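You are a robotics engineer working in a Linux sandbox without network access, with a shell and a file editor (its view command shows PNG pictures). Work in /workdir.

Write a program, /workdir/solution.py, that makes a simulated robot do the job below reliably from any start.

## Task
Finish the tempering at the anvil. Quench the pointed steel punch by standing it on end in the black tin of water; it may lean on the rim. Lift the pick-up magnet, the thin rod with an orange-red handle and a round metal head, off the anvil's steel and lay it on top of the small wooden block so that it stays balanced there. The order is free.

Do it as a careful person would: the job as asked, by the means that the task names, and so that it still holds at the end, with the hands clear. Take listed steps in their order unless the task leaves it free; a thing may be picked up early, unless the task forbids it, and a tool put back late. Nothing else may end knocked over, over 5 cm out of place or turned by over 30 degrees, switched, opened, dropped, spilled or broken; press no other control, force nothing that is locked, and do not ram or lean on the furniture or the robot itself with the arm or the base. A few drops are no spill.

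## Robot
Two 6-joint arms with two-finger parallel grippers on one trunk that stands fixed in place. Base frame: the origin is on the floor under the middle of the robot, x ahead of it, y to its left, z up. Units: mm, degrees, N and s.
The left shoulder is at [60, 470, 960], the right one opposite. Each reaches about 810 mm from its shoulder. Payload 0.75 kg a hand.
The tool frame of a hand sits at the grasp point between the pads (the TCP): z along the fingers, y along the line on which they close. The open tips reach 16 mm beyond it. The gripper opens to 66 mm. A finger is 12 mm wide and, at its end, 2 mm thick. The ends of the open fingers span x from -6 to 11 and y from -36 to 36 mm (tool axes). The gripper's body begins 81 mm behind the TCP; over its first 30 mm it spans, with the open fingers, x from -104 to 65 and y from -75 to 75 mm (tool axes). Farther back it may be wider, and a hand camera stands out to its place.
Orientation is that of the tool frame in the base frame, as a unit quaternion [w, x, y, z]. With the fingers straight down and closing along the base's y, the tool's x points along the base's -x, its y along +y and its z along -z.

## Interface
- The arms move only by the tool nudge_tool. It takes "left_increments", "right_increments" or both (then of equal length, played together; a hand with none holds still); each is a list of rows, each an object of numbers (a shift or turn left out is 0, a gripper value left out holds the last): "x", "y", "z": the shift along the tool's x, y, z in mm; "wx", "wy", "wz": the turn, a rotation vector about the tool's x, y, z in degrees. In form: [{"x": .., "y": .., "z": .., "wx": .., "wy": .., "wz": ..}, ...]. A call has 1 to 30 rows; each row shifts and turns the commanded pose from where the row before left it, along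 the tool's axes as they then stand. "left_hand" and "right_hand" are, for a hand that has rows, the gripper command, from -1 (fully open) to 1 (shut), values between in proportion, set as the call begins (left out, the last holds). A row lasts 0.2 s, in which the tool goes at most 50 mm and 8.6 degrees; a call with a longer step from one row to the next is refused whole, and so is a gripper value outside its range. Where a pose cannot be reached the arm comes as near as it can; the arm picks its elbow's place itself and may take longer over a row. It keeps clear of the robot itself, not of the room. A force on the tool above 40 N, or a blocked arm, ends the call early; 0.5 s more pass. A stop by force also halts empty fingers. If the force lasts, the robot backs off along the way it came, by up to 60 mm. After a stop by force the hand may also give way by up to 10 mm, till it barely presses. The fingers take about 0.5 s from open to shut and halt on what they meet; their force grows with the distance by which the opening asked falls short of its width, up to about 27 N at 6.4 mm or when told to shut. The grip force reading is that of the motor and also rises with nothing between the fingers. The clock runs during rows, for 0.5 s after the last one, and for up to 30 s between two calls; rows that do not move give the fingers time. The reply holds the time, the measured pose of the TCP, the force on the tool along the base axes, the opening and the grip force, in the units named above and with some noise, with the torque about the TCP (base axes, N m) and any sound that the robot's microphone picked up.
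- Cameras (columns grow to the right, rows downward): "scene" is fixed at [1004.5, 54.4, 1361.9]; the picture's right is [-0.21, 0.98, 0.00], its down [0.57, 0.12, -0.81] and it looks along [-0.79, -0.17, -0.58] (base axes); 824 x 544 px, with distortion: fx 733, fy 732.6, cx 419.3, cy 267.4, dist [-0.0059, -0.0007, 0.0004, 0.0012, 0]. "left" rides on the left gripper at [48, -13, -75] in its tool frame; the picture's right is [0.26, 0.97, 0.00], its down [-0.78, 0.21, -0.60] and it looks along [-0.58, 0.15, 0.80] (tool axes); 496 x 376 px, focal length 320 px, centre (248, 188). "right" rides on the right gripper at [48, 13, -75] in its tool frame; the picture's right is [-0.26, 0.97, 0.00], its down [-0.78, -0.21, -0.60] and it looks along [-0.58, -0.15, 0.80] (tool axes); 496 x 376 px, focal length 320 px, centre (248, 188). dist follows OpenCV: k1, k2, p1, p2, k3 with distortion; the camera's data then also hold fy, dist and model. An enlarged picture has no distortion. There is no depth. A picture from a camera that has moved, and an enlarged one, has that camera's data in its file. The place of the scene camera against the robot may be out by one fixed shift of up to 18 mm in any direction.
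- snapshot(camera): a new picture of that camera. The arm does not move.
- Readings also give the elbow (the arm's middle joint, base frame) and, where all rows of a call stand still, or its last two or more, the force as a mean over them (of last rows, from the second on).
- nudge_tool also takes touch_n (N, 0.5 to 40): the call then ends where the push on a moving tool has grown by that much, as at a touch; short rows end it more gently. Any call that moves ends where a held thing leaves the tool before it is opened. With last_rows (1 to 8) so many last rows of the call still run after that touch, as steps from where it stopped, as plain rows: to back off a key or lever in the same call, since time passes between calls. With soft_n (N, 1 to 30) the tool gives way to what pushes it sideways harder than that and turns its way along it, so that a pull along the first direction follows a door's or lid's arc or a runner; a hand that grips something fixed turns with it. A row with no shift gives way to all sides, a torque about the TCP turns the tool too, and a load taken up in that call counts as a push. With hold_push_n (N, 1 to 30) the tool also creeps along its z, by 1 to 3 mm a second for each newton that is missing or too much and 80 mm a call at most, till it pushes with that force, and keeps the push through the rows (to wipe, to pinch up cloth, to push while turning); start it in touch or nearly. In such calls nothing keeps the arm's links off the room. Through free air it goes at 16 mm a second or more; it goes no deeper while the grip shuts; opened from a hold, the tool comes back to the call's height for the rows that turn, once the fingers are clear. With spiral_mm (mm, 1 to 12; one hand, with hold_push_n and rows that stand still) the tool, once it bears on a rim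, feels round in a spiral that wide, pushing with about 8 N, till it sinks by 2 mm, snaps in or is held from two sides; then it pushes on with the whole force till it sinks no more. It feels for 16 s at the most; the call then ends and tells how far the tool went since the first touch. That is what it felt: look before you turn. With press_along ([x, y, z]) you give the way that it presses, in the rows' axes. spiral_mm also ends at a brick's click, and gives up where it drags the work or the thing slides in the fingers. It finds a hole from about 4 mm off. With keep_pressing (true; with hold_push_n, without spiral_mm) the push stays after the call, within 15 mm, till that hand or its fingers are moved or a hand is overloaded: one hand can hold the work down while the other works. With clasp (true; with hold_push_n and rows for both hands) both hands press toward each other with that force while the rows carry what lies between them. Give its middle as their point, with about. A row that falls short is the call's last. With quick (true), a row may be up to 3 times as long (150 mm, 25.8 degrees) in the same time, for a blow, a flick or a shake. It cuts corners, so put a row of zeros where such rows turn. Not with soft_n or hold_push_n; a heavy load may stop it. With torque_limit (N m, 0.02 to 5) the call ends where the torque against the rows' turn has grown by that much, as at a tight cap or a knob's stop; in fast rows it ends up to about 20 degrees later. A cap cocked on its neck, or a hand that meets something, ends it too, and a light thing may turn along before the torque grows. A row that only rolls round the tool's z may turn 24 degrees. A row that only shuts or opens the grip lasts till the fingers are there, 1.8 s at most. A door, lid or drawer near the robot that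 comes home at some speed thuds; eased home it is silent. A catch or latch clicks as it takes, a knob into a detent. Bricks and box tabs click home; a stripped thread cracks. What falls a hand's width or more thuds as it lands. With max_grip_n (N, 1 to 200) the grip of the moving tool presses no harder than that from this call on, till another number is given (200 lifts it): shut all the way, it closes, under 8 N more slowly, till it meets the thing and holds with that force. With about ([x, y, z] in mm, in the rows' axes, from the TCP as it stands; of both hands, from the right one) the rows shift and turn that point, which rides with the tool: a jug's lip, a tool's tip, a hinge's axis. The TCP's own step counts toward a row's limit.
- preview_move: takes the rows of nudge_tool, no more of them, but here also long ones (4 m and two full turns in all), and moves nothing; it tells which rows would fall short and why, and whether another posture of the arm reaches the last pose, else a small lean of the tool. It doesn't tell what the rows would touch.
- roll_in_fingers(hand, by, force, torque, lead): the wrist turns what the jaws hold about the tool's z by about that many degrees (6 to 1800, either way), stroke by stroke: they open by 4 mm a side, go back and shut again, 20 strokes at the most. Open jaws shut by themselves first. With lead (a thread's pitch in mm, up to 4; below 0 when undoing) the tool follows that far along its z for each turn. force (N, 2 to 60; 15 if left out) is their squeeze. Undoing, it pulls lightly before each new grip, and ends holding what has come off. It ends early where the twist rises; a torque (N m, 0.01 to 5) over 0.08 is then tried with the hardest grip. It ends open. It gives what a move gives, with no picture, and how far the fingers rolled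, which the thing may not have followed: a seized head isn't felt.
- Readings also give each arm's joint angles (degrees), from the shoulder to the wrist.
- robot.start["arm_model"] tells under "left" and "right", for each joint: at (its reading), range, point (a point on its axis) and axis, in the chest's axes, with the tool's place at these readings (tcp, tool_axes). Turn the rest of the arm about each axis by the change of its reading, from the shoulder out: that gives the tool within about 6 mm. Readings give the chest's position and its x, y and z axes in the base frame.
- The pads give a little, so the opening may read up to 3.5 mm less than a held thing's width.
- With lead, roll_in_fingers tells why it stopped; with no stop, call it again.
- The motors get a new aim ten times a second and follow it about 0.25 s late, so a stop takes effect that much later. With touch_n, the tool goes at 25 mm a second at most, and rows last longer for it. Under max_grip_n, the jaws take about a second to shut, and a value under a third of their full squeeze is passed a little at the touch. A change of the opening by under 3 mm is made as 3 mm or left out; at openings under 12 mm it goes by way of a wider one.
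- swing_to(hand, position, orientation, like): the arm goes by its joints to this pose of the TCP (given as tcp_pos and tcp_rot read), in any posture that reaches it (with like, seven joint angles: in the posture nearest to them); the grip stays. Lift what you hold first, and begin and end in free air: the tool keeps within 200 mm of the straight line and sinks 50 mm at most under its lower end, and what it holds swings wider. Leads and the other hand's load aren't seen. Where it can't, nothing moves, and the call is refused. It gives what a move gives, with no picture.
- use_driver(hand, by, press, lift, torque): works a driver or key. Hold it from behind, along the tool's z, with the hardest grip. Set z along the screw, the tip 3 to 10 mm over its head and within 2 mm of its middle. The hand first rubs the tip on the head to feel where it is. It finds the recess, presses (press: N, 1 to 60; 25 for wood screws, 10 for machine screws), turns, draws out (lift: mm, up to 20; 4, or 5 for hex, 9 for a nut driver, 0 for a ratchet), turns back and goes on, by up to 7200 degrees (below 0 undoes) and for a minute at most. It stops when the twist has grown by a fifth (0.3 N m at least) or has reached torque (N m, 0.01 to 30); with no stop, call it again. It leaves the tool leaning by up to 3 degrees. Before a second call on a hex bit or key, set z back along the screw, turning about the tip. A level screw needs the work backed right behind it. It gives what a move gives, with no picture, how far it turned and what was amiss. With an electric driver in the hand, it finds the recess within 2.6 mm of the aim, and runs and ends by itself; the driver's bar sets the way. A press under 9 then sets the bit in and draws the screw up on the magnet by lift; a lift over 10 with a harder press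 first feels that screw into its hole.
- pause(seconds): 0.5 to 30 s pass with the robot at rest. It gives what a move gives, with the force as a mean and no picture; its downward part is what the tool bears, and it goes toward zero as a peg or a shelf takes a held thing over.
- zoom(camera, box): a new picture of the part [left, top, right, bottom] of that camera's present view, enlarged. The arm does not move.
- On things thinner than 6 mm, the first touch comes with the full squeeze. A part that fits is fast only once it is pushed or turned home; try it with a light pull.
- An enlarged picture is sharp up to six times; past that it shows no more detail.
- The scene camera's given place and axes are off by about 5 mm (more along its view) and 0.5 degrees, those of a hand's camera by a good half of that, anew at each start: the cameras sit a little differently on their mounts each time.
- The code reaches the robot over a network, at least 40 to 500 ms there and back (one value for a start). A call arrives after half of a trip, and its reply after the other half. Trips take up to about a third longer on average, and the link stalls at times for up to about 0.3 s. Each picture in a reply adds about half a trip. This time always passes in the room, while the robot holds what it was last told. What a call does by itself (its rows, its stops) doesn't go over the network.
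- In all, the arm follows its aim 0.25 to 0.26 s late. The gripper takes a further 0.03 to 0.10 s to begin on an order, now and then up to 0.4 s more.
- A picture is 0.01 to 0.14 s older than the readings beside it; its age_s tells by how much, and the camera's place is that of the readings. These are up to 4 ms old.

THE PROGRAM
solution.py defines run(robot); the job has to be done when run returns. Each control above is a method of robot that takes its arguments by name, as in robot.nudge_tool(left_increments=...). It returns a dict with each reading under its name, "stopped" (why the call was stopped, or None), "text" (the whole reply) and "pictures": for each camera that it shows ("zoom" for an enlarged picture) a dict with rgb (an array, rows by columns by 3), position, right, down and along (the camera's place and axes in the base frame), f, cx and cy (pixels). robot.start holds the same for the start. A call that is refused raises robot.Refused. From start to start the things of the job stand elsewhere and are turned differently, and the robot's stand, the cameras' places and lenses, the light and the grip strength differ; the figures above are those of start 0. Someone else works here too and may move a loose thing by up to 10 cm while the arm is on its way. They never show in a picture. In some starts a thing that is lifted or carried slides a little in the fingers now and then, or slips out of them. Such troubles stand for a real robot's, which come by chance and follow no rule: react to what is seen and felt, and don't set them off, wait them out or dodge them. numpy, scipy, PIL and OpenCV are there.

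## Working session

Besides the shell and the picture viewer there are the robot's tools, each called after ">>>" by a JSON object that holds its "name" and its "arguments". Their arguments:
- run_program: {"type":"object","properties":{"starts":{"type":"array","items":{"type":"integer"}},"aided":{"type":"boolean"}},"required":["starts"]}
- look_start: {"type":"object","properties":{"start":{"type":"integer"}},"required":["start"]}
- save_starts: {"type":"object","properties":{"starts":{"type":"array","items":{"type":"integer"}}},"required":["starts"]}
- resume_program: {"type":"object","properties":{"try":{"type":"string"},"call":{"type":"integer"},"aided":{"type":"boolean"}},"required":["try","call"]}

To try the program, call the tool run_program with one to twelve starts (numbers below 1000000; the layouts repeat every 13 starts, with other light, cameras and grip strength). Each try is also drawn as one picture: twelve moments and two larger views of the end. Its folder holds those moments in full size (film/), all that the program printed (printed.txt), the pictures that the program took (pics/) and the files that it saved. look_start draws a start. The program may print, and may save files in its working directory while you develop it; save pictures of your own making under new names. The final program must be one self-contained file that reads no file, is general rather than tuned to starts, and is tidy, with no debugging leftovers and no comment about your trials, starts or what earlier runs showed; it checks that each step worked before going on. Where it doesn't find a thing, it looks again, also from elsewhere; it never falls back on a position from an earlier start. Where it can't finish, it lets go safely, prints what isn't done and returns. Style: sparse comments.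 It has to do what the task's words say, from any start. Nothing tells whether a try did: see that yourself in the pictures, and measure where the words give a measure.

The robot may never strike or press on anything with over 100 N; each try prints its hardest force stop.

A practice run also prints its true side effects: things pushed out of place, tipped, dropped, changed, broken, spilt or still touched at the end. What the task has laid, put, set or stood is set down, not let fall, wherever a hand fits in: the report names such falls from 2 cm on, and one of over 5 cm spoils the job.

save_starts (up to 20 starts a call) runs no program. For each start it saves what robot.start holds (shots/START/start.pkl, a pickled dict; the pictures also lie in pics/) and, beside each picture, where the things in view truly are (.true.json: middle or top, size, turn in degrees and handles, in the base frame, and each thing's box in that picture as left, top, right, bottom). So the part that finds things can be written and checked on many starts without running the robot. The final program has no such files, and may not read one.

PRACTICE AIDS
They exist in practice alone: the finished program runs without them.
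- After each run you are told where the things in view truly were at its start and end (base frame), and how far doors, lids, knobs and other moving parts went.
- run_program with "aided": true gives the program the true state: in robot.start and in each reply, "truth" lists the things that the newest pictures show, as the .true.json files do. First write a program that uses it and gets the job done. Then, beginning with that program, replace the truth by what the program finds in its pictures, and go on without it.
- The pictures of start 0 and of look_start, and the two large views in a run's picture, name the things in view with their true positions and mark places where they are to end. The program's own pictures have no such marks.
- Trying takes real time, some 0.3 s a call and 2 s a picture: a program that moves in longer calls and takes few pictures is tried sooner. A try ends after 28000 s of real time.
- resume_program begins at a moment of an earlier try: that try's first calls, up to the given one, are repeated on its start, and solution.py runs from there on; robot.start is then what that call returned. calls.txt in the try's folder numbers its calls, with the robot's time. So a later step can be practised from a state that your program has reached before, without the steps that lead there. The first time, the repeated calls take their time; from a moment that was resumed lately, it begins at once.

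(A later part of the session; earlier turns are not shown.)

View /workdir/v/a.png

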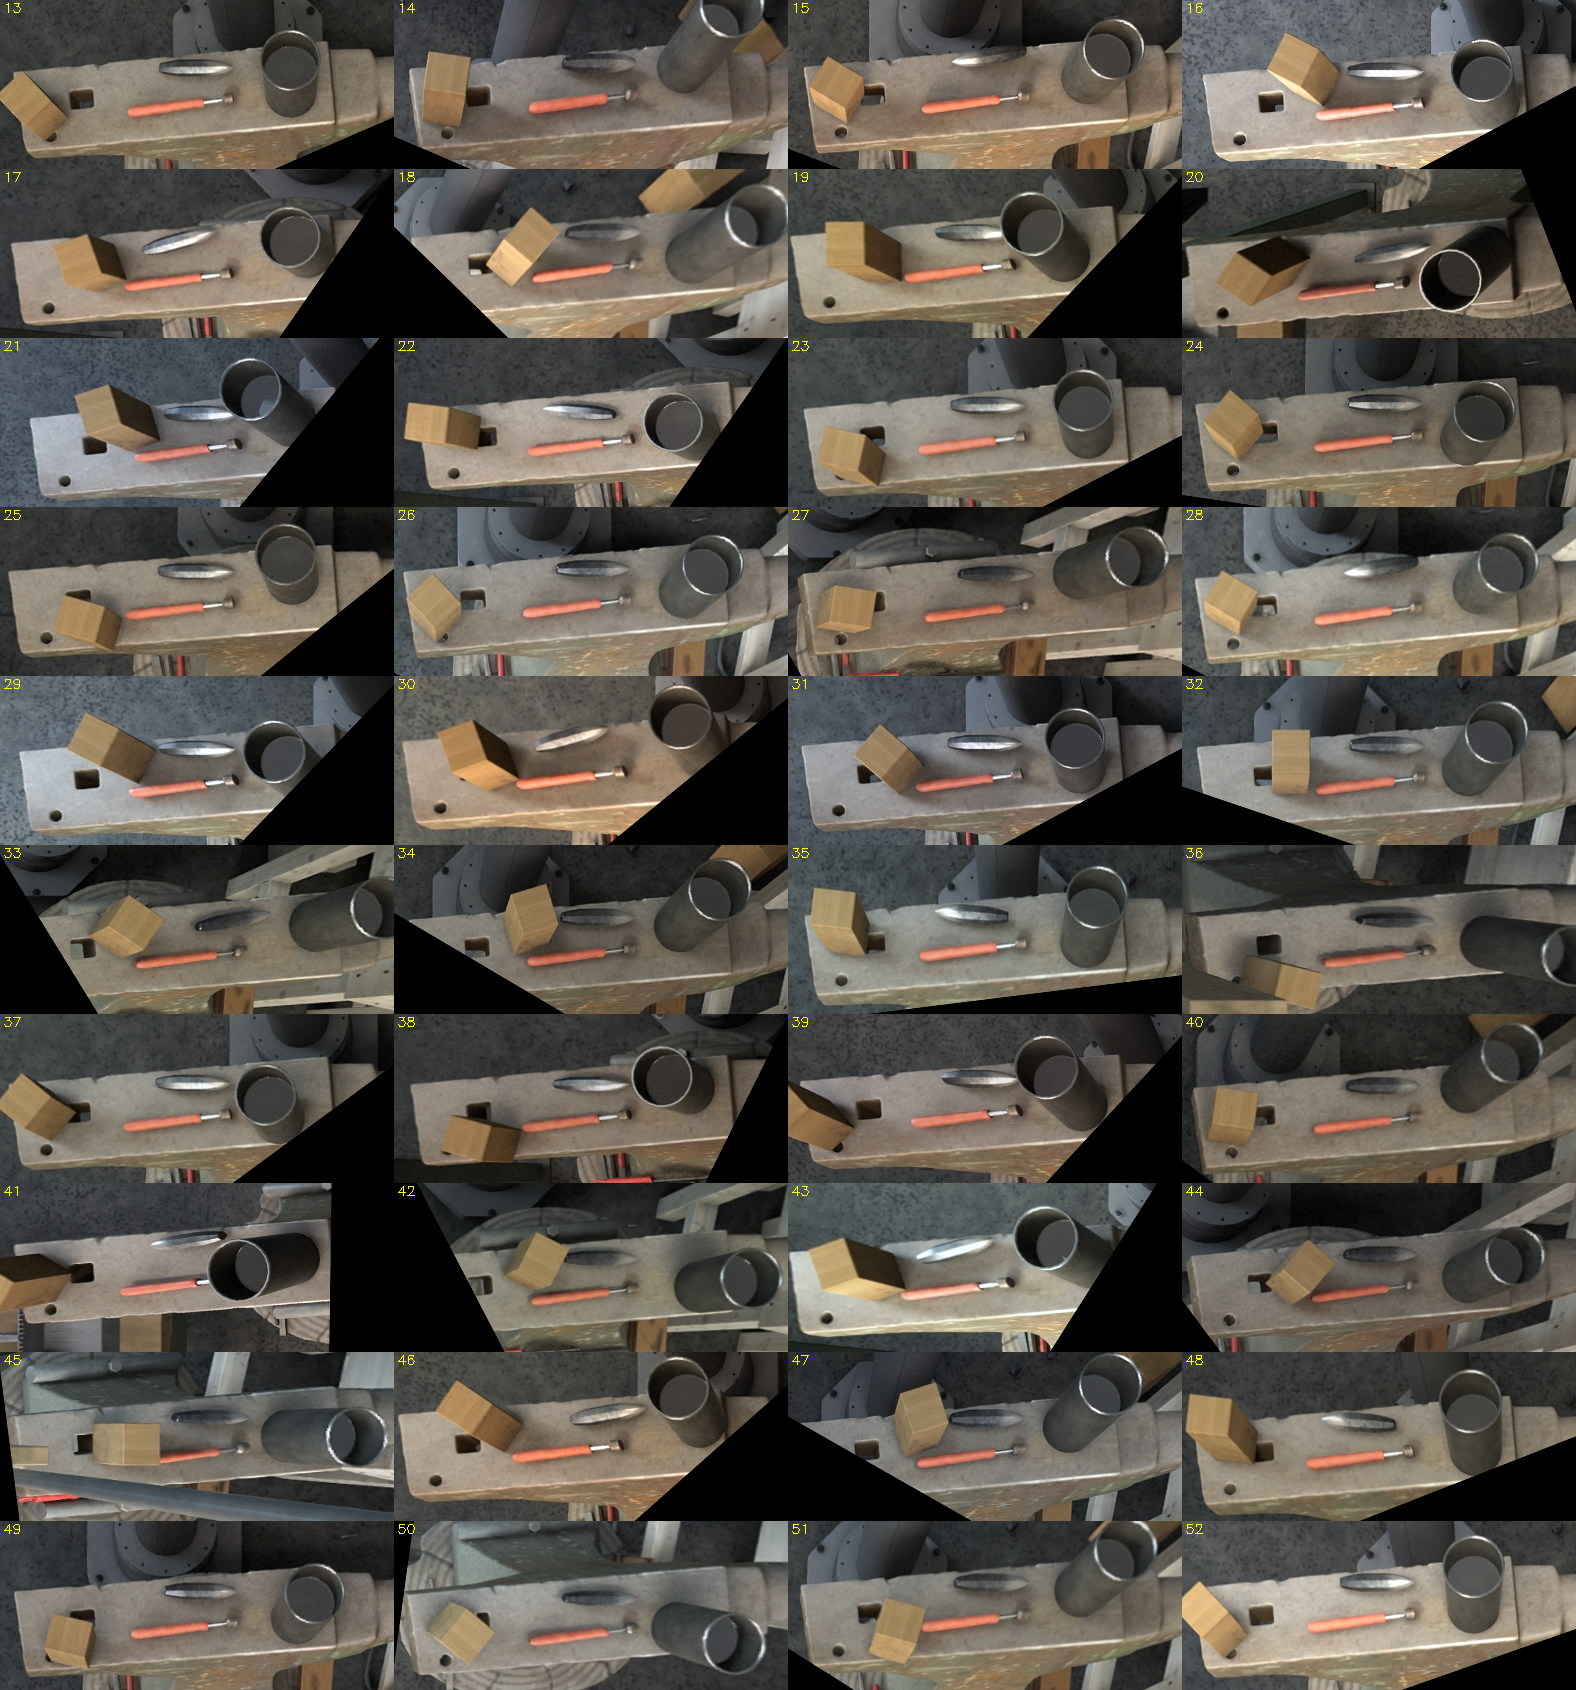

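```bash
cd /workdir; ls; wc -l src/*.py *.py; cat src/a_base.py; cat src/b_view.py
```

```text
e.py
kin.py
last.sh
pics
runs
sheet.py
shots
solution.py
src
start0
study.py
t_pose.py
t_search.py
u.py
v
xlib.py
  102 src/a_base.py
  208 src/b_view.py
   40 e.py
   22 kin.py
   13 sheet.py
  121 solution.py
   45 study.py
   49 t_pose.py
   18 t_search.py
   20 u.py
   81 xlib.py
  719 total
"""Lay the pick-up magnet on the block and stand the punch, point down, in the tin.

Units are mm, degrees, N and s. A pose is a pair (rotation matrix, position).
"""
import itertools

import cv2
import numpy as np
from scipy.spatial.transform import Rotation

UP = np.array([0.0, 0.0, 1.0])
SIDES = ("left", "right")


class Trouble(Exception):
    """A step went otherwise than planned."""


def unit(v):
    v = np.asarray(v, float)
    return v / np.linalg.norm(v, axis=-1, keepdims=True)


def spin(vector):
    return Rotation.from_rotvec(vector, degrees=True).as_matrix()


def spin_of(matrix):
    return Rotation.from_matrix(matrix).as_rotvec(degrees=True)


def about(axis, angle):
    return spin(np.multiply.outer(angle, np.eye(3)["xyz".index(axis)]))


def chain(a, b):
    return a[0] @ b[0], a[1] + (a[0] @ b[1][..., None])[..., 0]


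def inverse(pose):
    back = np.swapaxes(pose[0], -1, -2)
    return back, -(back @ pose[1][..., None])[..., 0]


def carry(pose, points):
    return points @ np.swapaxes(pose[0], -1, -2) + pose[1][..., None, :]


def shifted(pose, shift):
    return pose[0], pose[1] + shift


def grid(*spans):
    return np.array(list(itertools.product(*spans)), float)


def lathe(profile, sides=24, axis=0):
    """Corners of a turned body, from (place along the axis, distance of its flats)."""
    angle = (np.arange(sides) + 0.5) * 2 * np.pi / sides
    ring = np.column_stack([0 * angle, np.cos(angle), np.sin(angle)]) / np.cos(np.pi / sides)
    return np.roll(np.vstack([ring * r + [s, 0, 0] for s, r in profile]), axis, axis=1)


# Shapes, as convex parts. A rod lies along its x, from its blunt end; tin and block stand on z = 0.
PUNCH_LENGTH, PUNCH_RADIUS = 116.0, 11.0
MAGNET_LENGTH, MAGNET_RADIUS = 168.0, 7.8
TIN_RADIUS, TIN_WALL, TIN_HEIGHT = 42.0, 3.0, 88.0
BLOCK = np.array([55.0, 62.0, 60.0])
SHAPES = {
    "magnet": [lathe([(0, 3), (3, 5.8), (7, 7.2), (15, 7.5), (120, 6.5), (121, 6)], 16),
               lathe([(124, 3.5), (143, 3.5)], 12),
               lathe([(151, 4.5), (155, 8.3), (168, 8.3)], 16)],
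    "block": [np.vstack([grid(*[(-h, h) for h in BLOCK / 2 - 1.0 + 1.0 * k]) for k in np.eye(3)])
              + UP * BLOCK[2] / 2],
    "tin": [lathe([(0, TIN_RADIUS - 0.5), (TIN_HEIGHT, TIN_RADIUS - 0.2)], 36, 2)],
    "punch": [np.vstack([lathe([(0, 5.2), (1.5, 6.3), (10, 8.0), (20, 9.8), (28, 11), (73, 11), (82, 10.4)], 8),
                         lathe([(90, 9.5), (98, 8.1), (105, 6.3), (111, 3.5), (116, 0.2)], 16)])],
}
MIDDLE = {"magnet": np.array([84.0, 0, 0]), "punch": np.array([58.0, 0, 0]),
          "tin": np.zeros(3), "block": np.zeros(3)}
RISE = {"magnet": MAGNET_RADIUS, "punch": PUNCH_RADIUS, "tin": 0.0, "block": 0.0}
NAMES = tuple(SHAPES)


def resting(name, x, y, heading, level):
    """Pose of a thing that rests on a top at this level, with its middle at x, y."""
    turn = about("z", heading)
    middle = np.stack(np.broadcast_arrays(x, y, level + RISE[name]), -1)
    return turn, middle - turn @ MIDDLE[name]


def hand_parts(side, opening):
    """Convex parts of a hand in its tool frame: fingers, rail, cameras and wrist."""
    slices = ((16, -2, 7, 0, 2), (5, -6, 11, 1, 7), (-15, -14, 15, 3, 17), (-32, -22, 20, 5, 25),
              (-48, -29, 29, 7, 27), (-72, -20, 20, 7, 27))
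    parts = [np.vstack([grid((x0, x1), (s * (opening / 2 + y0), s * (opening / 2 + y1)), (z,))
                        for z, x0, x1, y0, y1 in slices]) for s in (-1, 1)]
    lens = 13 if side == "right" else -13
    return parts + [grid((-20, 20), np.linspace(-75, 75, 7), (-97, -72)),
                    grid((30, 65), (lens - 10, lens + 10), (-93, -72)),
                    grid((-108, -85, -62), (-25, 0, 25), (-135, -95)),
                    grid((-37, 30), (-30, 30), np.linspace(-230, -100, 5))]


class View:
    """One picture, with its colour and edge maps."""

    BINS = 12

    def __init__(self, picture):
        rgb = np.ascontiguousarray(picture["rgb"])
        self.focal = np.array([picture["f"], picture.get("fy", picture["f"])], float)
        self.centre = np.array([picture["cx"], picture["cy"]]) - 0.5
        if picture.get("dist") is not None:
            matrix = np.column_stack([np.vstack([np.diag(self.focal), [0, 0]]), [*self.centre, 1]])
            rgb = cv2.undistort(rgb, matrix, np.array(picture["dist"], float))
        axes = np.column_stack([picture[k] for k in ("right", "down", "along")])
        self.given = Rotation.from_matrix(axes).as_matrix(), np.array(picture["position"], float)
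        self.pose = self.given
        self.size = np.array(rgb.shape[1::-1])
        self.hidden = np.zeros(rgb.shape[:2], np.uint8)
        lab = cv2.cvtColor(rgb.astype(np.float32) / 255, cv2.COLOR_RGB2Lab)
        self.lab = cv2.GaussianBlur(lab, (0, 0), 1.0)
        tone = self.lab * np.float32([1, 1.3, 1.3])
        tone[..., 0] = 45 * np.log(tone[..., 0] + 12)
        self.slope = [cv2.Sobel(tone, cv2.CV_32F, *d) / 8 for d in ((1, 0), (0, 1))]
        self.edge_maps = {}

    def project(self, points, pose=None):
        turn, place = pose or self.pose
        local = (points - place) @ turn
        return local[..., :2] / np.maximum(local[..., 2:], 5.0) * self.focal + self.centre

    def depth(self, points):
        return (points - self.pose[1]) @ self.pose[0][:, 2]

    def pick(self, image, pixels):
        u, v = np.moveaxis(np.clip(np.rint(pixels), 0, self.size - 1).astype(np.int32), -1, 0)
        return image[v, u]

    def shows(self, pixels, hidden=None):
        inside = ((pixels > 3) & (pixels < self.size - 4)).all(-1)
        return inside & (self.pick(self.hidden if hidden is None else hidden, pixels) == 0)

    def cover(self, mask, points, margin):
        """Paint a convex body, grown by some pixels, into a mask."""
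        depth = self.depth(points)
        front, back = points[depth > 8], points[depth <= 8]
        if not len(front):
            return
        if len(back):
            share = (self.depth(front)[:, None] - 8) / (self.depth(front)[:, None] - self.depth(back))
            front = np.vstack([front, (front[:, None] + share[..., None] * (back - front[:, None])).reshape(-1, 3)])
        hull = cv2.convexHull(np.clip(self.project(front), -2e4, 2e4).astype(np.int32))
        cv2.fillConvexPoly(mask, hull, 1)
        if margin >= 1:
            cv2.polylines(mask, [hull], True, 1, int(2 * margin))

    def crossing(self, gx, gy, normal):
        """Strength, 0 to 1, of an edge that runs across this normal."""
        nx, ny = normal[..., :1], normal[..., 1:]
        across = np.linalg.norm(gx * nx + gy * ny, axis=-1)
        along = np.linalg.norm(gx * ny - gy * nx, axis=-1)
        edge = np.maximum(across - along, 0) ** 2
        return edge / (edge + 1.5 ** 2), across

    def edges(self, pixels, normal, slack):
        """Edge strength within some pixels of these places."""
        if slack not in self.edge_maps:
            angles = np.arange(self.BINS) * np.pi / self.BINS
            maps = [self.crossing(*self.slope, np.float32([np.cos(a), np.sin(a)]))[0] for a in angles]
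            wide = [cv2.dilate(m, np.ones((2 * (slack // 2) + 1,) * 2)) for m in maps]
            self.edge_maps[slack] = np.stack([cv2.GaussianBlur(m, (0, 0), 0.3 + slack / 2.5) for m in wide])
        way = np.rint(np.arctan2(normal[..., 1], normal[..., 0]) * self.BINS / np.pi).astype(int) % self.BINS
        u, v = np.moveaxis(np.clip(np.rint(pixels), 0, self.size - 1).astype(np.int32), -1, 0)
        return self.edge_maps[slack][way, v, u]

    def nearest_edges(self, pixels, normal, reach):
        """For each place the best edge along its normal: where it lies and how clear it is."""
        steps = np.linspace(-reach, reach, int(4 * reach) + 1)
        lines = (pixels[:, None] + steps[:, None] * normal[:, None]).astype(np.float32)
        gx, gy = (cv2.remap(g, lines[..., 0], lines[..., 1], cv2.INTER_LINEAR) for g in self.slope)
        clear, steep = self.crossing(gx, gy, normal[:, None])
        peak = np.pad((steep[:, 1:-1] >= steep[:, :-2]) & (steep[:, 1:-1] > steep[:, 2:]), ((0, 0), (1, 1)))
        best = np.argmax(peak * clear * np.exp(-0.7 * (steps / reach) ** 2), axis=1)
        rows = np.arange(len(pixels))
        return lines[rows, best], (clear * peak)[rows, best]

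    def trace(self, loop, pose, spacing):
        """Evenly spaced points of a closed line on a thing, with their outward normals in the picture."""
        loop = np.vstack([loop, loop[:1]])
        flat = self.project(carry(pose, loop))
        step = np.diff(flat, axis=0)
        length = np.r_[0, np.cumsum(np.linalg.norm(step, axis=1) + 1e-6)]
        count = int(np.clip(length[-1] / spacing, 6, 160))
        at = (np.arange(count) + 0.5) * length[-1] / count
        k = np.searchsorted(length, at) - 1
        share = (at - length[k]) / (length[k + 1] - length[k])
        depth = np.maximum(self.depth(carry(pose, loop)), 5.0)
        share = share * depth[k] / (share * depth[k] + (1 - share) * depth[k + 1])
        normal = unit(step[k, ::-1] * [1, -1] + 1e-9)
        return loop[k] + share[:, None] * (loop[k + 1] - loop[k]), normal

    def outline(self, name, pose, spacing=4.0):
        """Points of a thing's visible edges in its own frame, their normals, and the part they bound."""
        points, normals, parts = [], [], []
        loops = []
        for part in SHAPES[name]:
            flat = self.project(carry(pose, part)).astype(np.float32)
            loops.append(part[cv2.convexHull(flat, returnPoints=False)[:, 0]])
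        if name == "tin":
            loops += [lathe([(TIN_HEIGHT, r)], 36, 2) for r in (TIN_RADIUS - 0.2, TIN_RADIUS - TIN_WALL)]
        for k, loop in enumerate(loops):
            p, n = self.trace(loop, pose, spacing)
            keep = np.ones(len(p), bool)
            if name == "tin" and k == 1:
                keep = np.einsum("ij,ij->i", p[:, :2], (carry(inverse(pose), self.pose[1][None]) - p)[:, :2]) > 0
            points.append(p[keep])
            normals.append(n[keep])
            parts.append(np.full(keep.sum(), k))
        return np.vstack(points), np.vstack(normals), np.concatenate(parts)

    def masked_by(self, poses, name=None):
        """What is hidden, with the things that stand before the named one, or with all of them."""
        mask = self.hidden.copy()
        away = {n: np.linalg.norm(carry(p, MIDDLE[n][None])[0] - self.pose[1]) - 2 * p[1][2] for n, p in poses.items()}
        for other, pose in poses.items():
            if other != name and (name is None or away[other] < away[name]):
                for part in SHAPES[other]:
                    self.cover(mask, carry(pose, part), 3)
        return mask

    def top_colour(self, poses, level):
        """Colour of the anvil's face, taken round the things that rest on it."""
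        rings = [carry(p, lathe([(0, 48 if n in ("tin", "block") else 22)], 24, 2) + MIDDLE[n])
                 for n, p in poses.items() if p[1][2] < level + 20]
        if not rings:
            return None
        pixels = self.project(np.vstack(rings) * [1, 1, 0] + UP * level)
        colours = self.pick(self.lab, pixels[self.shows(pixels, self.masked_by(poses))])
        if len(colours) < 6:
            return None
        return np.median(colours[colours[:, 0] >= np.percentile(colours[:, 0], 35)], axis=0)

    def like_top(self, colour):
        tint = self.lab[..., 1:] / (self.lab[..., :1] + 16) - colour[1:] / (colour[0] + 16)
        shade = np.log((self.lab[..., 0] + 16) / (colour[0] + 16))
        return np.exp(-0.5 * ((tint ** 2).sum(-1) / 0.075 ** 2 + (shade / 0.25) ** 2))

    def like_thing(self, name, colour):
        """Map, 0 to 1, of how well each pixel's colour suits a thing."""
        light, a, b = np.moveaxis(self.lab, -1, 0)
        chroma, hue = np.hypot(a, b) / (light + 16), np.degrees(np.arctan2(b, a))
        if name == "magnet":
            return np.clip((chroma - 0.2) / 0.25, 0, 1) * np.clip((24 - np.abs(hue - 40)) / 8, 0, 1)
        if name == "block":
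            return np.clip((chroma - 0.22) / 0.15, 0, 1) * np.clip((24 - np.abs(hue - 77)) / 8, 0, 1)
        grey = np.clip((0.32 - chroma) / 0.1, 0, 1)
        return grey if colour is None else grey * (1 - self.like_top(colour))

    def search(self, name, poses, level, area):
        """Likely resting places of a thing within an area (x0, x1, y0, y1), best first."""
        colour = self.top_colour(poses, level)
        own = self.like_thing(name, colour).astype(np.float32)
        top = None if colour is None else self.like_top(colour)
        hidden = self.masked_by({n: p for n, p in poses.items() if name == "punch" or n == "tin"})
        step = {"magnet": 3.0, "punch": 3.0, "block": 4.0, "tin": 3.0}[name]
        spots = grid(np.arange(area[0], area[1], step), np.arange(area[2], area[3], step), (level,))
        core = {"magnet": 8, "punch": 11, "block": 45, "tin": 60}[name] * UP
        pixels = self.project(spots + core)
        scale = self.focal[0] / np.median(np.linalg.norm(spots - self.pose[1], axis=1))
        blur = cv2.GaussianBlur(own, (0, 0), 2.5 * scale)
        keep = self.shows(pixels, hidden) & (self.pick(blur, pixels) > 0.3)
        if top is not None and name in ("punch", "tin"):
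            near = cv2.blur(top, (int(scale * (50 if name == "punch" else 130)),) * 2)
            keep &= self.pick(near, self.project(spots)) > 0.12
        spots = spots[keep]
        turns = {"magnet": np.arange(0, 360, 4.0), "punch": np.arange(0, 360, 5.0),
                 "block": np.arange(0, 180, 10.0), "tin": [0.0]}[name]
        slack = int(np.clip(round(2.2 * scale), 2, 5))
        found = []
        cells, cell_of = np.unique(spots[:, :2] // 120, axis=0, return_inverse=True)
        for k, heading in itertools.product(range(len(cells)), turns):
            here = spots[cell_of.ravel() == k]
            mean = here.mean(0)
            pose = resting(name, mean[0], mean[1], heading, level)
            points, normal, part = self.outline(name, pose, 6.0 * scale)
            if name == "magnet":
                here = here + pose[0][:, 0] * 15
            pixels = self.project(carry(pose, points) + (here - mean)[:, None])
            seen = self.shows(pixels, hidden)
            merit = self.edges(pixels, normal, slack)
            inner = self.pick(own, pixels - 4 * scale * normal)
            outer = pixels + 4 * scale * normal
            if top is None or name in ("magnet", "block"):
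                step_up = inner - self.pick(own, outer)
            else:
                step_up = inner * (0.4 + 0.6 * self.pick(top, outer))
            merit = np.where(part == 0, (merit + step_up) / 2, merit * 0.8)
            score = (merit * seen + 0.3 * ~seen).mean(1) * (seen.mean(1) > 0.4)
            best = np.argmax(score)
            found.append((score[best], *here[best, :2], heading))
        chosen = []
        for score, x, y, heading in sorted(found, reverse=True):
            if all(np.hypot(x - c[1], y - c[2]) > 30 or (name in ("punch", "magnet") and np.cos(
                    np.radians(heading - c[3])) < 0.5) for c in chosen):
                chosen.append((score, x, y, heading))
            if len(chosen) == 4:
                break
        return chosen
```

```bash
cd /workdir; cat t_pose.py; cat xlib.py; cat e.py; cat u.py; cat last.sh; cat t_search.py
```

```text
import sys,time,pickle
from t_search import *
from u import truth
def errpose(given,e):
    return spin(e[3:])@given[0], given[1]+e[:3]
def fitcam(v,poses,side,opening,tool):
    for part in hand_parts(side,opening)[:2]: v.cover(v.hidden,carry(tool,part),10)
    def gather():
        P,N=[],[]
        for n,p in poses.items():
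            if v.depth(p[1])<40: continue
            a,b,_=v.outline(n,p); a=carry(p,a); k=v.shows(v.project(a),v.masked_by(poses,n)); P.append(a[k]); N.append(b[k])
        return np.vstack(P),np.vstack(N)
    P,N=gather(); px=v.project(P); best=(-1,)
    sh=grid(np.arange(-45,46,3),np.arange(-45,46,3))
    for roll in (-5,-2.5,0,2.5,5):
        R=about('z',roll)[:2,:2]; q=(px-px.mean(0))@R.T+px.mean(0)+sh[:,None]
        s=(v.edges(q,N@R.T,4)*v.shows(q)).mean(1); k=np.argmax(s)
        if s[k]>best[0]: best=(s[k],q[k])
    e=np.zeros(6); sig=np.array([8,8,8,4,4,4.])
    tgt=best[1]; w=np.ones(len(P))
    for it,reach in enumerate([0,8,6,5,4,3,3,2]):
        if reach:
            P,N=gather(); tgt,w=v.nearest_edges(v.project(P),N,reach)
        for _ in range(3):
            res=lambda e: ((v.project(P,errpose(v.given,e))-tgt)*N).sum(1)
            r=res(e); J=np.stack([(res(e+d*1e-2)-r)/1e-2 for d in np.eye(6)],1)
            W=w/(1+(r/(max(reach,1)*0.4 if reach else 99))**2)/4
            H=J.T@(W[:,None]*J)+np.diag(sig**-2); e=e-np.linalg.solve(H,J.T@(W*r)+e/sig**2)
        v.pose=errpose(v.given,e)
    return e,H,(w*(abs(r)<1.2)).mean(),P
if __name__=='__main__':
  out=[]
  for st in (0,1,8,10):
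    log=pickle.load(open(f'runs/008_start{st}/log.pkl','rb')); TP=true_places(truth(st)); poses={n:resting(n,*TP[n],720.) for n in NAMES}
    tiles=[]
    for r in log[1:]:
        if 'qc' in r: last=r
        for side,pic in r['pictures'].items():
            v=View(pic); q=last[side+'_tcp_rot']; tool=(Rotation.from_quat([*q[1:],q[0]]).as_matrix(),np.array(last[side+'_tcp_pos']))
            e,H,ok,P=fitcam(v,poses,side,66,tool)
            D=chain(v.pose,inverse(v.given)); tt=chain(D,tool)
            out.append(dict(st=st,side=side,q=np.array(last[side+'_joint angles']),qc=last['qc'],q0=last['q0'],e=e,H=H,ok=ok,given=v.given,tool=tool,true=tt))
            if st in (0,8) and len(tiles)%16<7: print(st,side,out[-1]['q'].round(),'dp',(tt[1]-tool[1]).round(1),'rot',e[3:].round(1),'ok %.2f'%ok)
            im=pic['rgb'].copy(); im[v.hidden>0]//=2
            for u in v.project(P): cv2.circle(im,(int(round(u[0])),int(round(u[1]))),0,(0,255,0),-1)
            tiles.append(im)
    if st==8: cv2.imwrite('v/a.png',np.vstack([np.hstack(tiles[k:k+3]) for k in (0,16)])[:,:,::-1])
  pickle.dump(out,open('v/cam.pkl','wb')); print(np.array([o['ok'] for o in out]).round(2))
import numpy as np, pickle
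from scipy.spatial.transform import Rotation as Rot
np.set_printoptions(precision=1,suppress=True,linewidth=160)
UP=np.array([0,0,1.0])
def unit(v): v=np.asarray(v,float); return v/np.linalg.norm(v,axis=-1,keepdims=True)
def turn(axis,deg): return Rot.from_rotvec(unit(axis)*np.radians(deg)).as_matrix()
def ik(side,p,R):
    sg=-1 if side=='left' else 1
    S=np.array([60,-470*sg,960.]); W=p-200*R[:,2]-S
    phi=np.arctan2(W[1],W[0]); r=np.hypot(W[0],W[1]); L1,L2,dl=305.85,300.,11.22
    c=(W@W-L1**2-L2**2)/(2*L1*L2)
    if c>1: return None
    b=np.arccos(c); t1=np.arctan2(r,W[2])-np.arctan2(L2*np.sin(b),L1+L2*np.cos(b))
    Q=(turn(UP,np.degrees(phi))@turn([0,1,0],np.degrees(t1+b))).T@R
    e=Rot.from_matrix(Q).as_euler('ZYZ',degrees=True)
    return np.array([sg*np.degrees(phi),np.degrees(t1)-dl,0,np.degrees(b)+dl,sg*e[0],e[1],sg*e[2]])
def grasp_R(head,a,r,flip):
    """head: direction the fingers lean to; flip=+1: camera on the lower side"""
    h=unit([head[0],head[1],0]); z=h*np.sin(np.radians(a))-UP*np.cos(np.radians(a))
    x=-flip*(h*np.cos(np.radians(a))+UP*np.sin(np.radians(a)))
    return turn(h,r)@np.column_stack([x,np.cross(z,x),z])
class Arm:
    def __init__(s,robot,side,log):
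        s.robot,s.side,s.log=robot,side,log; s.take(robot.start); s.cp,s.cR=s.p.copy(),s.R.copy()
    def take(s,r,tag=''):
        s.r=r; s.p=np.array(r[s.side+'_tcp_pos']); q=r[s.side+'_tcp_rot']
        s.R=Rot.from_quat([*q[1:],q[0]]).as_matrix(); s.f=np.array(r[s.side+'_contact_force']); s.open=r[s.side+'_opening']
        s.log.append(r)
    def say(s,tag):
        e=np.degrees(Rot.from_matrix(s.R@s.cR.T).as_rotvec())
        print(f"{tag} t={s.r['t']} p={s.p} err={s.p-s.cp} {e} F={s.f} T={np.round(np.array(s.r[s.side+'_wrist_torque'])*1000)} open={s.open} g={s.r[s.side+'_finger_force']} q={np.array(s.r[s.side+'_joint angles'])} stop={s.r['stopped']}")
        extra=[l for l in s.r['text'].split('\n') if not l.startswith(('left_','right_','chest','t:','left joints','right joints'))]
        if extra: print('    ',extra)
    def rows(s,p,R,step,dstep=8):
        rv=Rot.from_matrix(s.cR.T@R).as_rotvec(); n=int(max(1,np.ceil(np.linalg.norm(p-s.cp)/step),np.ceil(np.degrees(np.linalg.norm(rv))/dstep)))
        out=[]
        for i in range(n):
            Ri=s.cR@Rot.from_rotvec(rv*i/n).as_matrix(); d=Ri.T@(p-s.cp)/n; w=np.degrees(rv)/n
            out.append(dict(zip(('x','y','z','wx','wy','wz'),map(float,[*d,*w]))))
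        return out
    def go(s,p,R=None,step=30,rest=2,tag='go',grip=None,**kw):
        p=np.array(p,float); R=s.cR if R is None else R
        rows=s.rows(p,R,step)+[{}]*rest
        if grip is not None: kw[s.side+'_hand']=float(grip)
        for i in range(0,len(rows),30):
            r=s.robot.nudge_tool(**{s.side+'_increments':rows[i:i+30]},**kw); s.take(r)
            if r['stopped']: break
        s.cp,s.cR=p,R
        s.say(tag)
        if r['stopped']: s.cp,s.cR=s.p.copy(),s.R.copy()
        return r
    def settle(s,p,R,n=2):
        for i in range(n):
            s.go(s.cp+(p-s.p),R@s.R.T@s.cR,tag='settle')
    def grip(s,mm,n=4,**kw):
        r=s.robot.nudge_tool(**{s.side+'_increments':[{}]*n,s.side+'_hand':float(1-2*mm/66)},**kw); s.take(r); s.say('grip')
    def press(s,n,rows=5,along=-UP,**kw):
        r=s.robot.nudge_tool(**{s.side+'_increments':[{}]*rows},hold_push_n=n,press_along=[float(v) for v in s.R.T@along],**kw); s.take(r); s.say('press')
    def down(s,most=40,step=4,lag=4):
        z0=s.p[2]; c0=s.cp[2]
        while c0-s.cp[2]<most:
            s.go(s.cp-UP*step,step=2,rest=1,tag='down')
            if (c0-s.cp[2])-(z0-s.p[2])>lag: return True
    def swing(s,p,R,like=None):
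        q=Rot.from_matrix(R).as_quat(); kw={} if like is None else {'like':[float(v) for v in like]}
        r=s.robot.swing_to(hand=s.side,position=[float(v) for v in p],orientation=[float(q[3]),*map(float,q[:3])],**kw); s.take(r); s.cp,s.cR=np.array(p,float),R; s.say('swing')
def things(r): return {t['name']:t for t in r['truth']}
def look(robot,log,at=None,size=200,cam='scene'):
    if at is None: r=robot.snapshot(camera=cam)
    else:
        c=robot.start['pictures']['scene'] if 'scene' in robot.start['pictures'] else look.c
        P=np.array(at)-c['position']; z=P@c['along']; u=c['cx']+c['f']*(P@c['right'])/z; v=c['cy']+c['f']*(P@c['down'])/z
        w=c['f']*size/z/2; h=w*544/824
        u=np.clip(u,w,824-w); v=np.clip(v,h,544-h)
        r=robot.zoom(camera='scene',box=[int(u-w),int(v-h),int(u+w),int(v+h)])
    log.append(r)
    for n,t in things(r).items():
        if n in ('stout centre punch','old tin','pick-up magnet','timber block','magnet handle') and getattr(look,'last',{}).get(n)!=(t['centre'],t.get('tilt'),t.get('yaw')):
            print('      TRUE',n,t['centre'],t.get('yaw'),t.get('tilt'),t.get('foot_top_z'),t.get('axis'),t.get('now'))
            look.last={**getattr(look,'last',{}),n:(t['centre'],t.get('tilt'),t.get('yaw'))}
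    return r
def fk(side,q):
    sg=-1 if side=='left' else 1
    S=np.array([60,-470*sg,960.]); Z=turn(UP,sg*q[0]); Y=lambda a: turn([0,1,0],a)
    R=Z@Y(q[1]); p=S+R@[59.5,0,300]; R=R@Y(q[3]); p=p+R@[0,0,300]
    R=R@turn(UP,sg*q[4])@Y(q[5])@turn(UP,sg*q[6]); return p+R@[0,0,200],R
def jgo(A,q1):
    q0=ik(A.side,A.cp,A.cR); n=2
    while True:
        P=[fk(A.side,q0+(q1-q0)*t) for t in np.linspace(0,1,n+1)]
        rows=[np.r_[a[1].T@(b[0]-a[0]),Rot.from_matrix(a[1].T@b[1]).as_rotvec(degrees=True)] for a,b in zip(P,P[1:])]
        if max(max(np.linalg.norm(r[:3])/35,np.linalg.norm(r[3:])/8) for r in rows)<1: break
        n+=1
    rows=[dict(zip(('x','y','z','wx','wy','wz'),map(float,r))) for r in rows]+[{}]*2
    for i in range(0,len(rows),30):
        r=A.robot.nudge_tool(**{A.side+'_increments':rows[i:i+30]}); A.take(r)
        if r['stopped']: print('STOP',r['stopped'])
    A.cp,A.cR=P[-1]; r['qc']=q1; r['q0']=q0; r['side']=A.side; A.say('jgo')
def run(robot):
    log=[robot.start]
    try: body(robot,log)
    finally: pickle.dump(log,open('log.pkl','wb'))
def body(robot,log):
    T=things(robot.start); A=Arm(robot,'right',log); L=Arm(robot,'left',log)
    rng=np.random.default_rng(int(robot.start['pictures']['scene']['position'][0]))
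    park={'left':np.array([10,0,0,85,0,90,10.]),'right':np.array([25,0,0,85,0,90,25.])}
    mid=np.array(T['pick-up magnet']['centre']); tin=np.array(T['old tin']['centre']); blk=np.array(T['timber block']['centre'])
    for a,o in ((A,L),(L,A)):
        jgo(o,park[o.side]); k=0
        while k<16:
            hd=rng.uniform(-20,110)*(1 if a is A else -1); pitch=rng.uniform(0,50); flip=rng.choice([-1,1])
            R=grasp_R([np.cos(np.radians(hd)),np.sin(np.radians(hd))],pitch,rng.uniform(-15,15),flip)
            tgt=mid+(rng.uniform(0.0,0.6)*((tin if (a is L or rng.random()<0.3) else blk)-mid))
            d=R@unit([-0.36,0,0.93]); cam=tgt-d*rng.uniform(200,330); p=cam-R@[48,0,-75]
            q=ik(a.side,p,R)
            if q is None or p[2]<870 or p[2]>1050 or p[0]<290 or q[1]>66 or q[3]<30 or not 15<q[5]<110 or abs(q[6])>165 or abs(q[4])>100 or d[2]>-0.5: continue
            if (p-200*R[:,2])[0]<250 and (p-200*R[:,2])[2]<960: continue
            if (p+R@[-104,0,-95])[2]<850: continue
            q0=ik(a.side,a.cp,a.cR)
            if min(fk(a.side,q0+(q-q0)*t)[0][2] for t in np.linspace(0,1,9))<860: continue
            jgo(a,q); look(robot,log,cam=a.side); k+=1
import json,pickle,cv2,numpy as np
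from scipy.spatial.transform import Rotation as Rot
np.set_printoptions(precision=2,suppress=True,linewidth=160)
def load(png):
    d=json.load(open(png[:-4]+'.json'))
    for k in ('position','right','down','along'): d[k]=np.array(d[k],float)
    d['rgb']=cv2.imread(png)[:,:,::-1].copy()
    return d
def proj(c,P):
    P=np.asarray(P,float)-c['position']; z=P@c['along']
    return np.stack([c['cx']+c['f']*(P@c['right'])/z,c['cy']+c.get('fy',c['f'])*(P@c['down'])/z],-1)
def back(c,uv,z):
    uv=np.asarray(uv,float)
    d=((uv[...,:1]-c['cx'])/c['f'])*c['right']+((uv[...,1:]-c['cy'])/c.get('fy',c['f']))*c['down']+c['along']
    return c['position']+d*((z-c['position'][2])/d[...,2:])
def truth(i):
    seen={}
    for c in ('scene','left','right'):
        for t in json.load(open(f'shots/{i}/pics/000_{c}.true.json'))['things']: seen.setdefault(t['name'],t)
    return seen
D=$(ls -d runs/* | tail -1); cut -c1-220 $D/printed.txt | sed 's/ T=\[[^]]*\]//; s/ stop=None//; s/None//g; s/  */ /g' | head -${1:-80}; echo $D; ls $D/pics/*.png | tr '\n' ' ' | sed "s#$D/pics/##g"
import sys,time
exec(open('src/a_base.py').read()); exec(open('src/b_view.py').read())
from u import load,truth
np.set_printoptions(precision=2,suppress=True,linewidth=160)
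def true_places(T):
    m=T['magnet handle']; h=unit(m['axis']); c=np.array(T['pick-up magnet']['centre'])-h*36.5
    return {'magnet':(c[0],c[1],np.degrees(np.arctan2(h[1],h[0]))),'block':(*T['timber block']['centre'][:2],T['timber block']['yaw']),'tin':(*T['old tin']['centre'][:2],0),'punch':(*T['stout centre punch']['centre'][:2],T['stout centre punch']['yaw'])}
if __name__=='__main__':
  for i in map(int,sys.argv[1:]):
    v=View(load(f'shots/{i}/pics/000_scene.png')); TP=true_places(truth(i)); poses={}; t=time.time(); line=f'{i}:'
    for n in NAMES:
        c=v.search(n,poses,720.,(330,700,-430,350))
        if not c: line+=f' {n} NONE'; continue
        s,x,y,h=c[0]; per={'block':180,'tin':1e-3}.get(n,360)
        d=np.hypot(x-TP[n][0],y-TP[n][1]); dh=(h-TP[n][2]+per/2)%per-per/2
        line+=f" {n} {s:.2f}/{c[1][0] if len(c)>1 else 0:.2f} d{d:.0f} h{dh:.0f}{' BAD' if d>35 or abs(dh)>20 else ''} |"
        poses[n]=resting(n,x,y,h,720.)
    print(line,f'{time.time()-t:.1f}s',flush=True)
```

```bash
cd /workdir; sed -i 's/for r in log\[1:\]:/for r in log[3:]:/' t_pose.py; time python3 t_pose.py
```

```text
0 right [ 30.  34.   0.  62.  12.  70. 164.] dp [-4.4 -3.4  1.4] rot [-0.1  2.3 -0.1] ok 0.77
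0 right [ 34.  26.   0.  92.  22.  45. -58.] dp [ 5.1 -1.8  3. ] rot [ 1.1  2.3 -0.6] ok 0.81
0 right [ 35.  48.   0.  39.  19.  79. 147.] dp [-3.  -8.1 -1.5] rot [0.2 2.5 0.2] ok 0.76
0 right [  50.   32.    0.   72.  -24.   64. -115.] dp [-4.5 -4.9 -5.6] rot [-0.   1.7 -1.6] ok 0.83
0 right [ 28.  28.   0.  91.  27.  42. 136.] dp [-3.7 -4.7 -2.1] rot [ 0.7  2.1 -0.6] ok 0.88
0 right [ 25.  26.   0.  98.  56.  38. 113.] dp [-1.4 -2.8  0.7] rot [ 1.3  1.7 -0. ] ok 0.79
0 right [ 57.  36.   0.  61. -15.  82.  78.] dp [  1.8 -13.2  -4.1] rot [-0.3  0.9 -0.8] ok 0.81
0 left [  45.   34.    0.   78.    1.   38. -156.] dp [ 0.2 -8.8 -2.2] rot [-0.4 -0.6 -2.1] ok 0.72
0 left [ 36.  28.   0.  93.  41.  30. 140.] dp [-7.7 -8.2 -4.5] rot [ 1.2 -2.8 -1.6] ok 0.72
0 left [ 56.  44.   0.  42. -12.  98.  33.] dp [-4.9 -9.   0.2] rot [-0.3 -4.  -0.8] ok 0.63
0 left [ 36.  36.   0.  75.  15.  54. -72.] dp [-5.9 -7.8 -6.7] rot [ 1.  -2.9 -1.4] ok 0.79
0 left [ 31.  40.   0.  64.  32.  64. 120.] dp [-3.8 -5.8 -0.9] rot [ 0.7 -3.4 -0.4] ok 0.47
0 left [  57.   26.    0.   84.  -32.   50. -104.] dp [ -6.6 -13.9   4.6] rot [-0.8 -2.8 -2.7] ok 0.79
0 left [  46.   27.    0.   85.   -8.   40. -157.] dp [ -9.3 -14.4   3. ] rot [ 0.8 -4.1 -2. ] ok 0.63
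8 right [ 61.  26.   0.  93. -28.  44.  76.] dp [ 1.7 -7.4 -1.3] rot [-0.2  3.3 -3.2] ok 0.85
8 right [ 50.  41.   0.  69.  11.  36. 162.] dp [ 7.5 -3.1  3.6] rot [ 0.4  3.3 -0.8] ok 0.68
8 right [  46.   41.    0.   48.   -1.   73. -159.] dp [ 1.7 -6.1  3.9] rot [ 0.9  3.2 -0. ] ok 0.81
8 right [  60.   36.    0.   65.  -18.   48. -150.] dp [ 7.6 -9.4 -0.7] rot [ 0.1  3.3 -1.8] ok 0.76
8 right [31. 46.  0. 61. 44. 63. 99.] dp [ 5.3 -1.3 12.8] rot [3.  1.9 0.4] ok 0.83
8 right [ 43.  17.   0.  98.   7.  46. -15.] dp [-3.4 -5.3  1.7] rot [ 1.4  3.1 -1.5] ok 0.75
8 right [ 40.  42.   0.  49.   8.  86. -19.] dp [-6.8 -6.   6. ] rot [1.6 3.  0.1] ok 0.77
8 left [ 70.  38.   0.  76. -54.  69. -75.] dp [ -1.1   8.8 -12. ] rot [-0.5  4.5  1.3] ok 0.82
8 left [46. 23.  0. 84. -5. 67. -3.] dp [-3.8 -1.9 -0.7] rot [-3.9  2.7  0.5] ok 0.67
8 left [ 32.  16.   0. 116.  65.  20.  93.] dp [ 9.9  9.2 -2.6] rot [-2.5 -1.4  3.2] ok 0.80
8 left [ 38.  16.   0. 102.  16.  46.   1.] dp [ 3.7 -1.3 -1.3] rot [-4.4  0.8  1.3] ok 0.84
8 left [ 43.  48.   0.  29.   5.  96. 138.] dp [-3.3  2.7 -2.4] rot [-4.5  1.  -1.7] ok 0.71
8 left [ 57.  18.   0. 104. -26.  47.  52.] dp [-1.7  1.4 -4.4] rot [-2.7  3.5  1.2] ok 0.73
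8 left [  40.   30.    0.   82.    0.   48. -140.] dp [ 4.7  2.2 -1.8] rot [-3.2  2.5  0.9] ok 0.64
[0.77 0.81 0.76 0.83 0.88 0.79 0.81 0.8  0.85 0.76 0.86 0.46 0.73 0.81 0.74 0.74 0.72 0.72 0.63 0.79 0.47 0.79 0.63 0.81 0.76 0.7  0.66 0.73 0.71 0.46 0.77
 0.71 0.85 0.84 0.91 0.58 0.82 0.83 0.54 0.83 0.88 0.74 0.79 0.84 0.48 0.78 0.82 0.95 0.78 0.71 0.61 0.62 0.84 0.53 0.76 0.79 0.69 0.62 0.81 0.75 0.51 0.63
 0.61 0.76 0.85 0.68 0.81 0.76 0.83 0.75 0.77 0.78 0.8  0.78 0.81 0.83 0.75 0.79 0.78 0.84 0.82 0.67 0.8  0.84 0.71 0.73 0.64 0.81 0.82 0.68 0.73 0.44 0.71
 0.74 0.56 0.81 0.93 0.82 0.8  0.74 0.83 0.95 0.87 0.81 0.83 0.74 0.79 0.76 0.8  0.78 0.9  0.71 0.52 0.84 0.72 0.69 0.79 0.77 0.82 0.77 0.74 0.76 0.79 0.77
 0.79 0.83 0.78 0.78]
real	0m24.658s
user	0m24.381s
sys	0m0.415s
```

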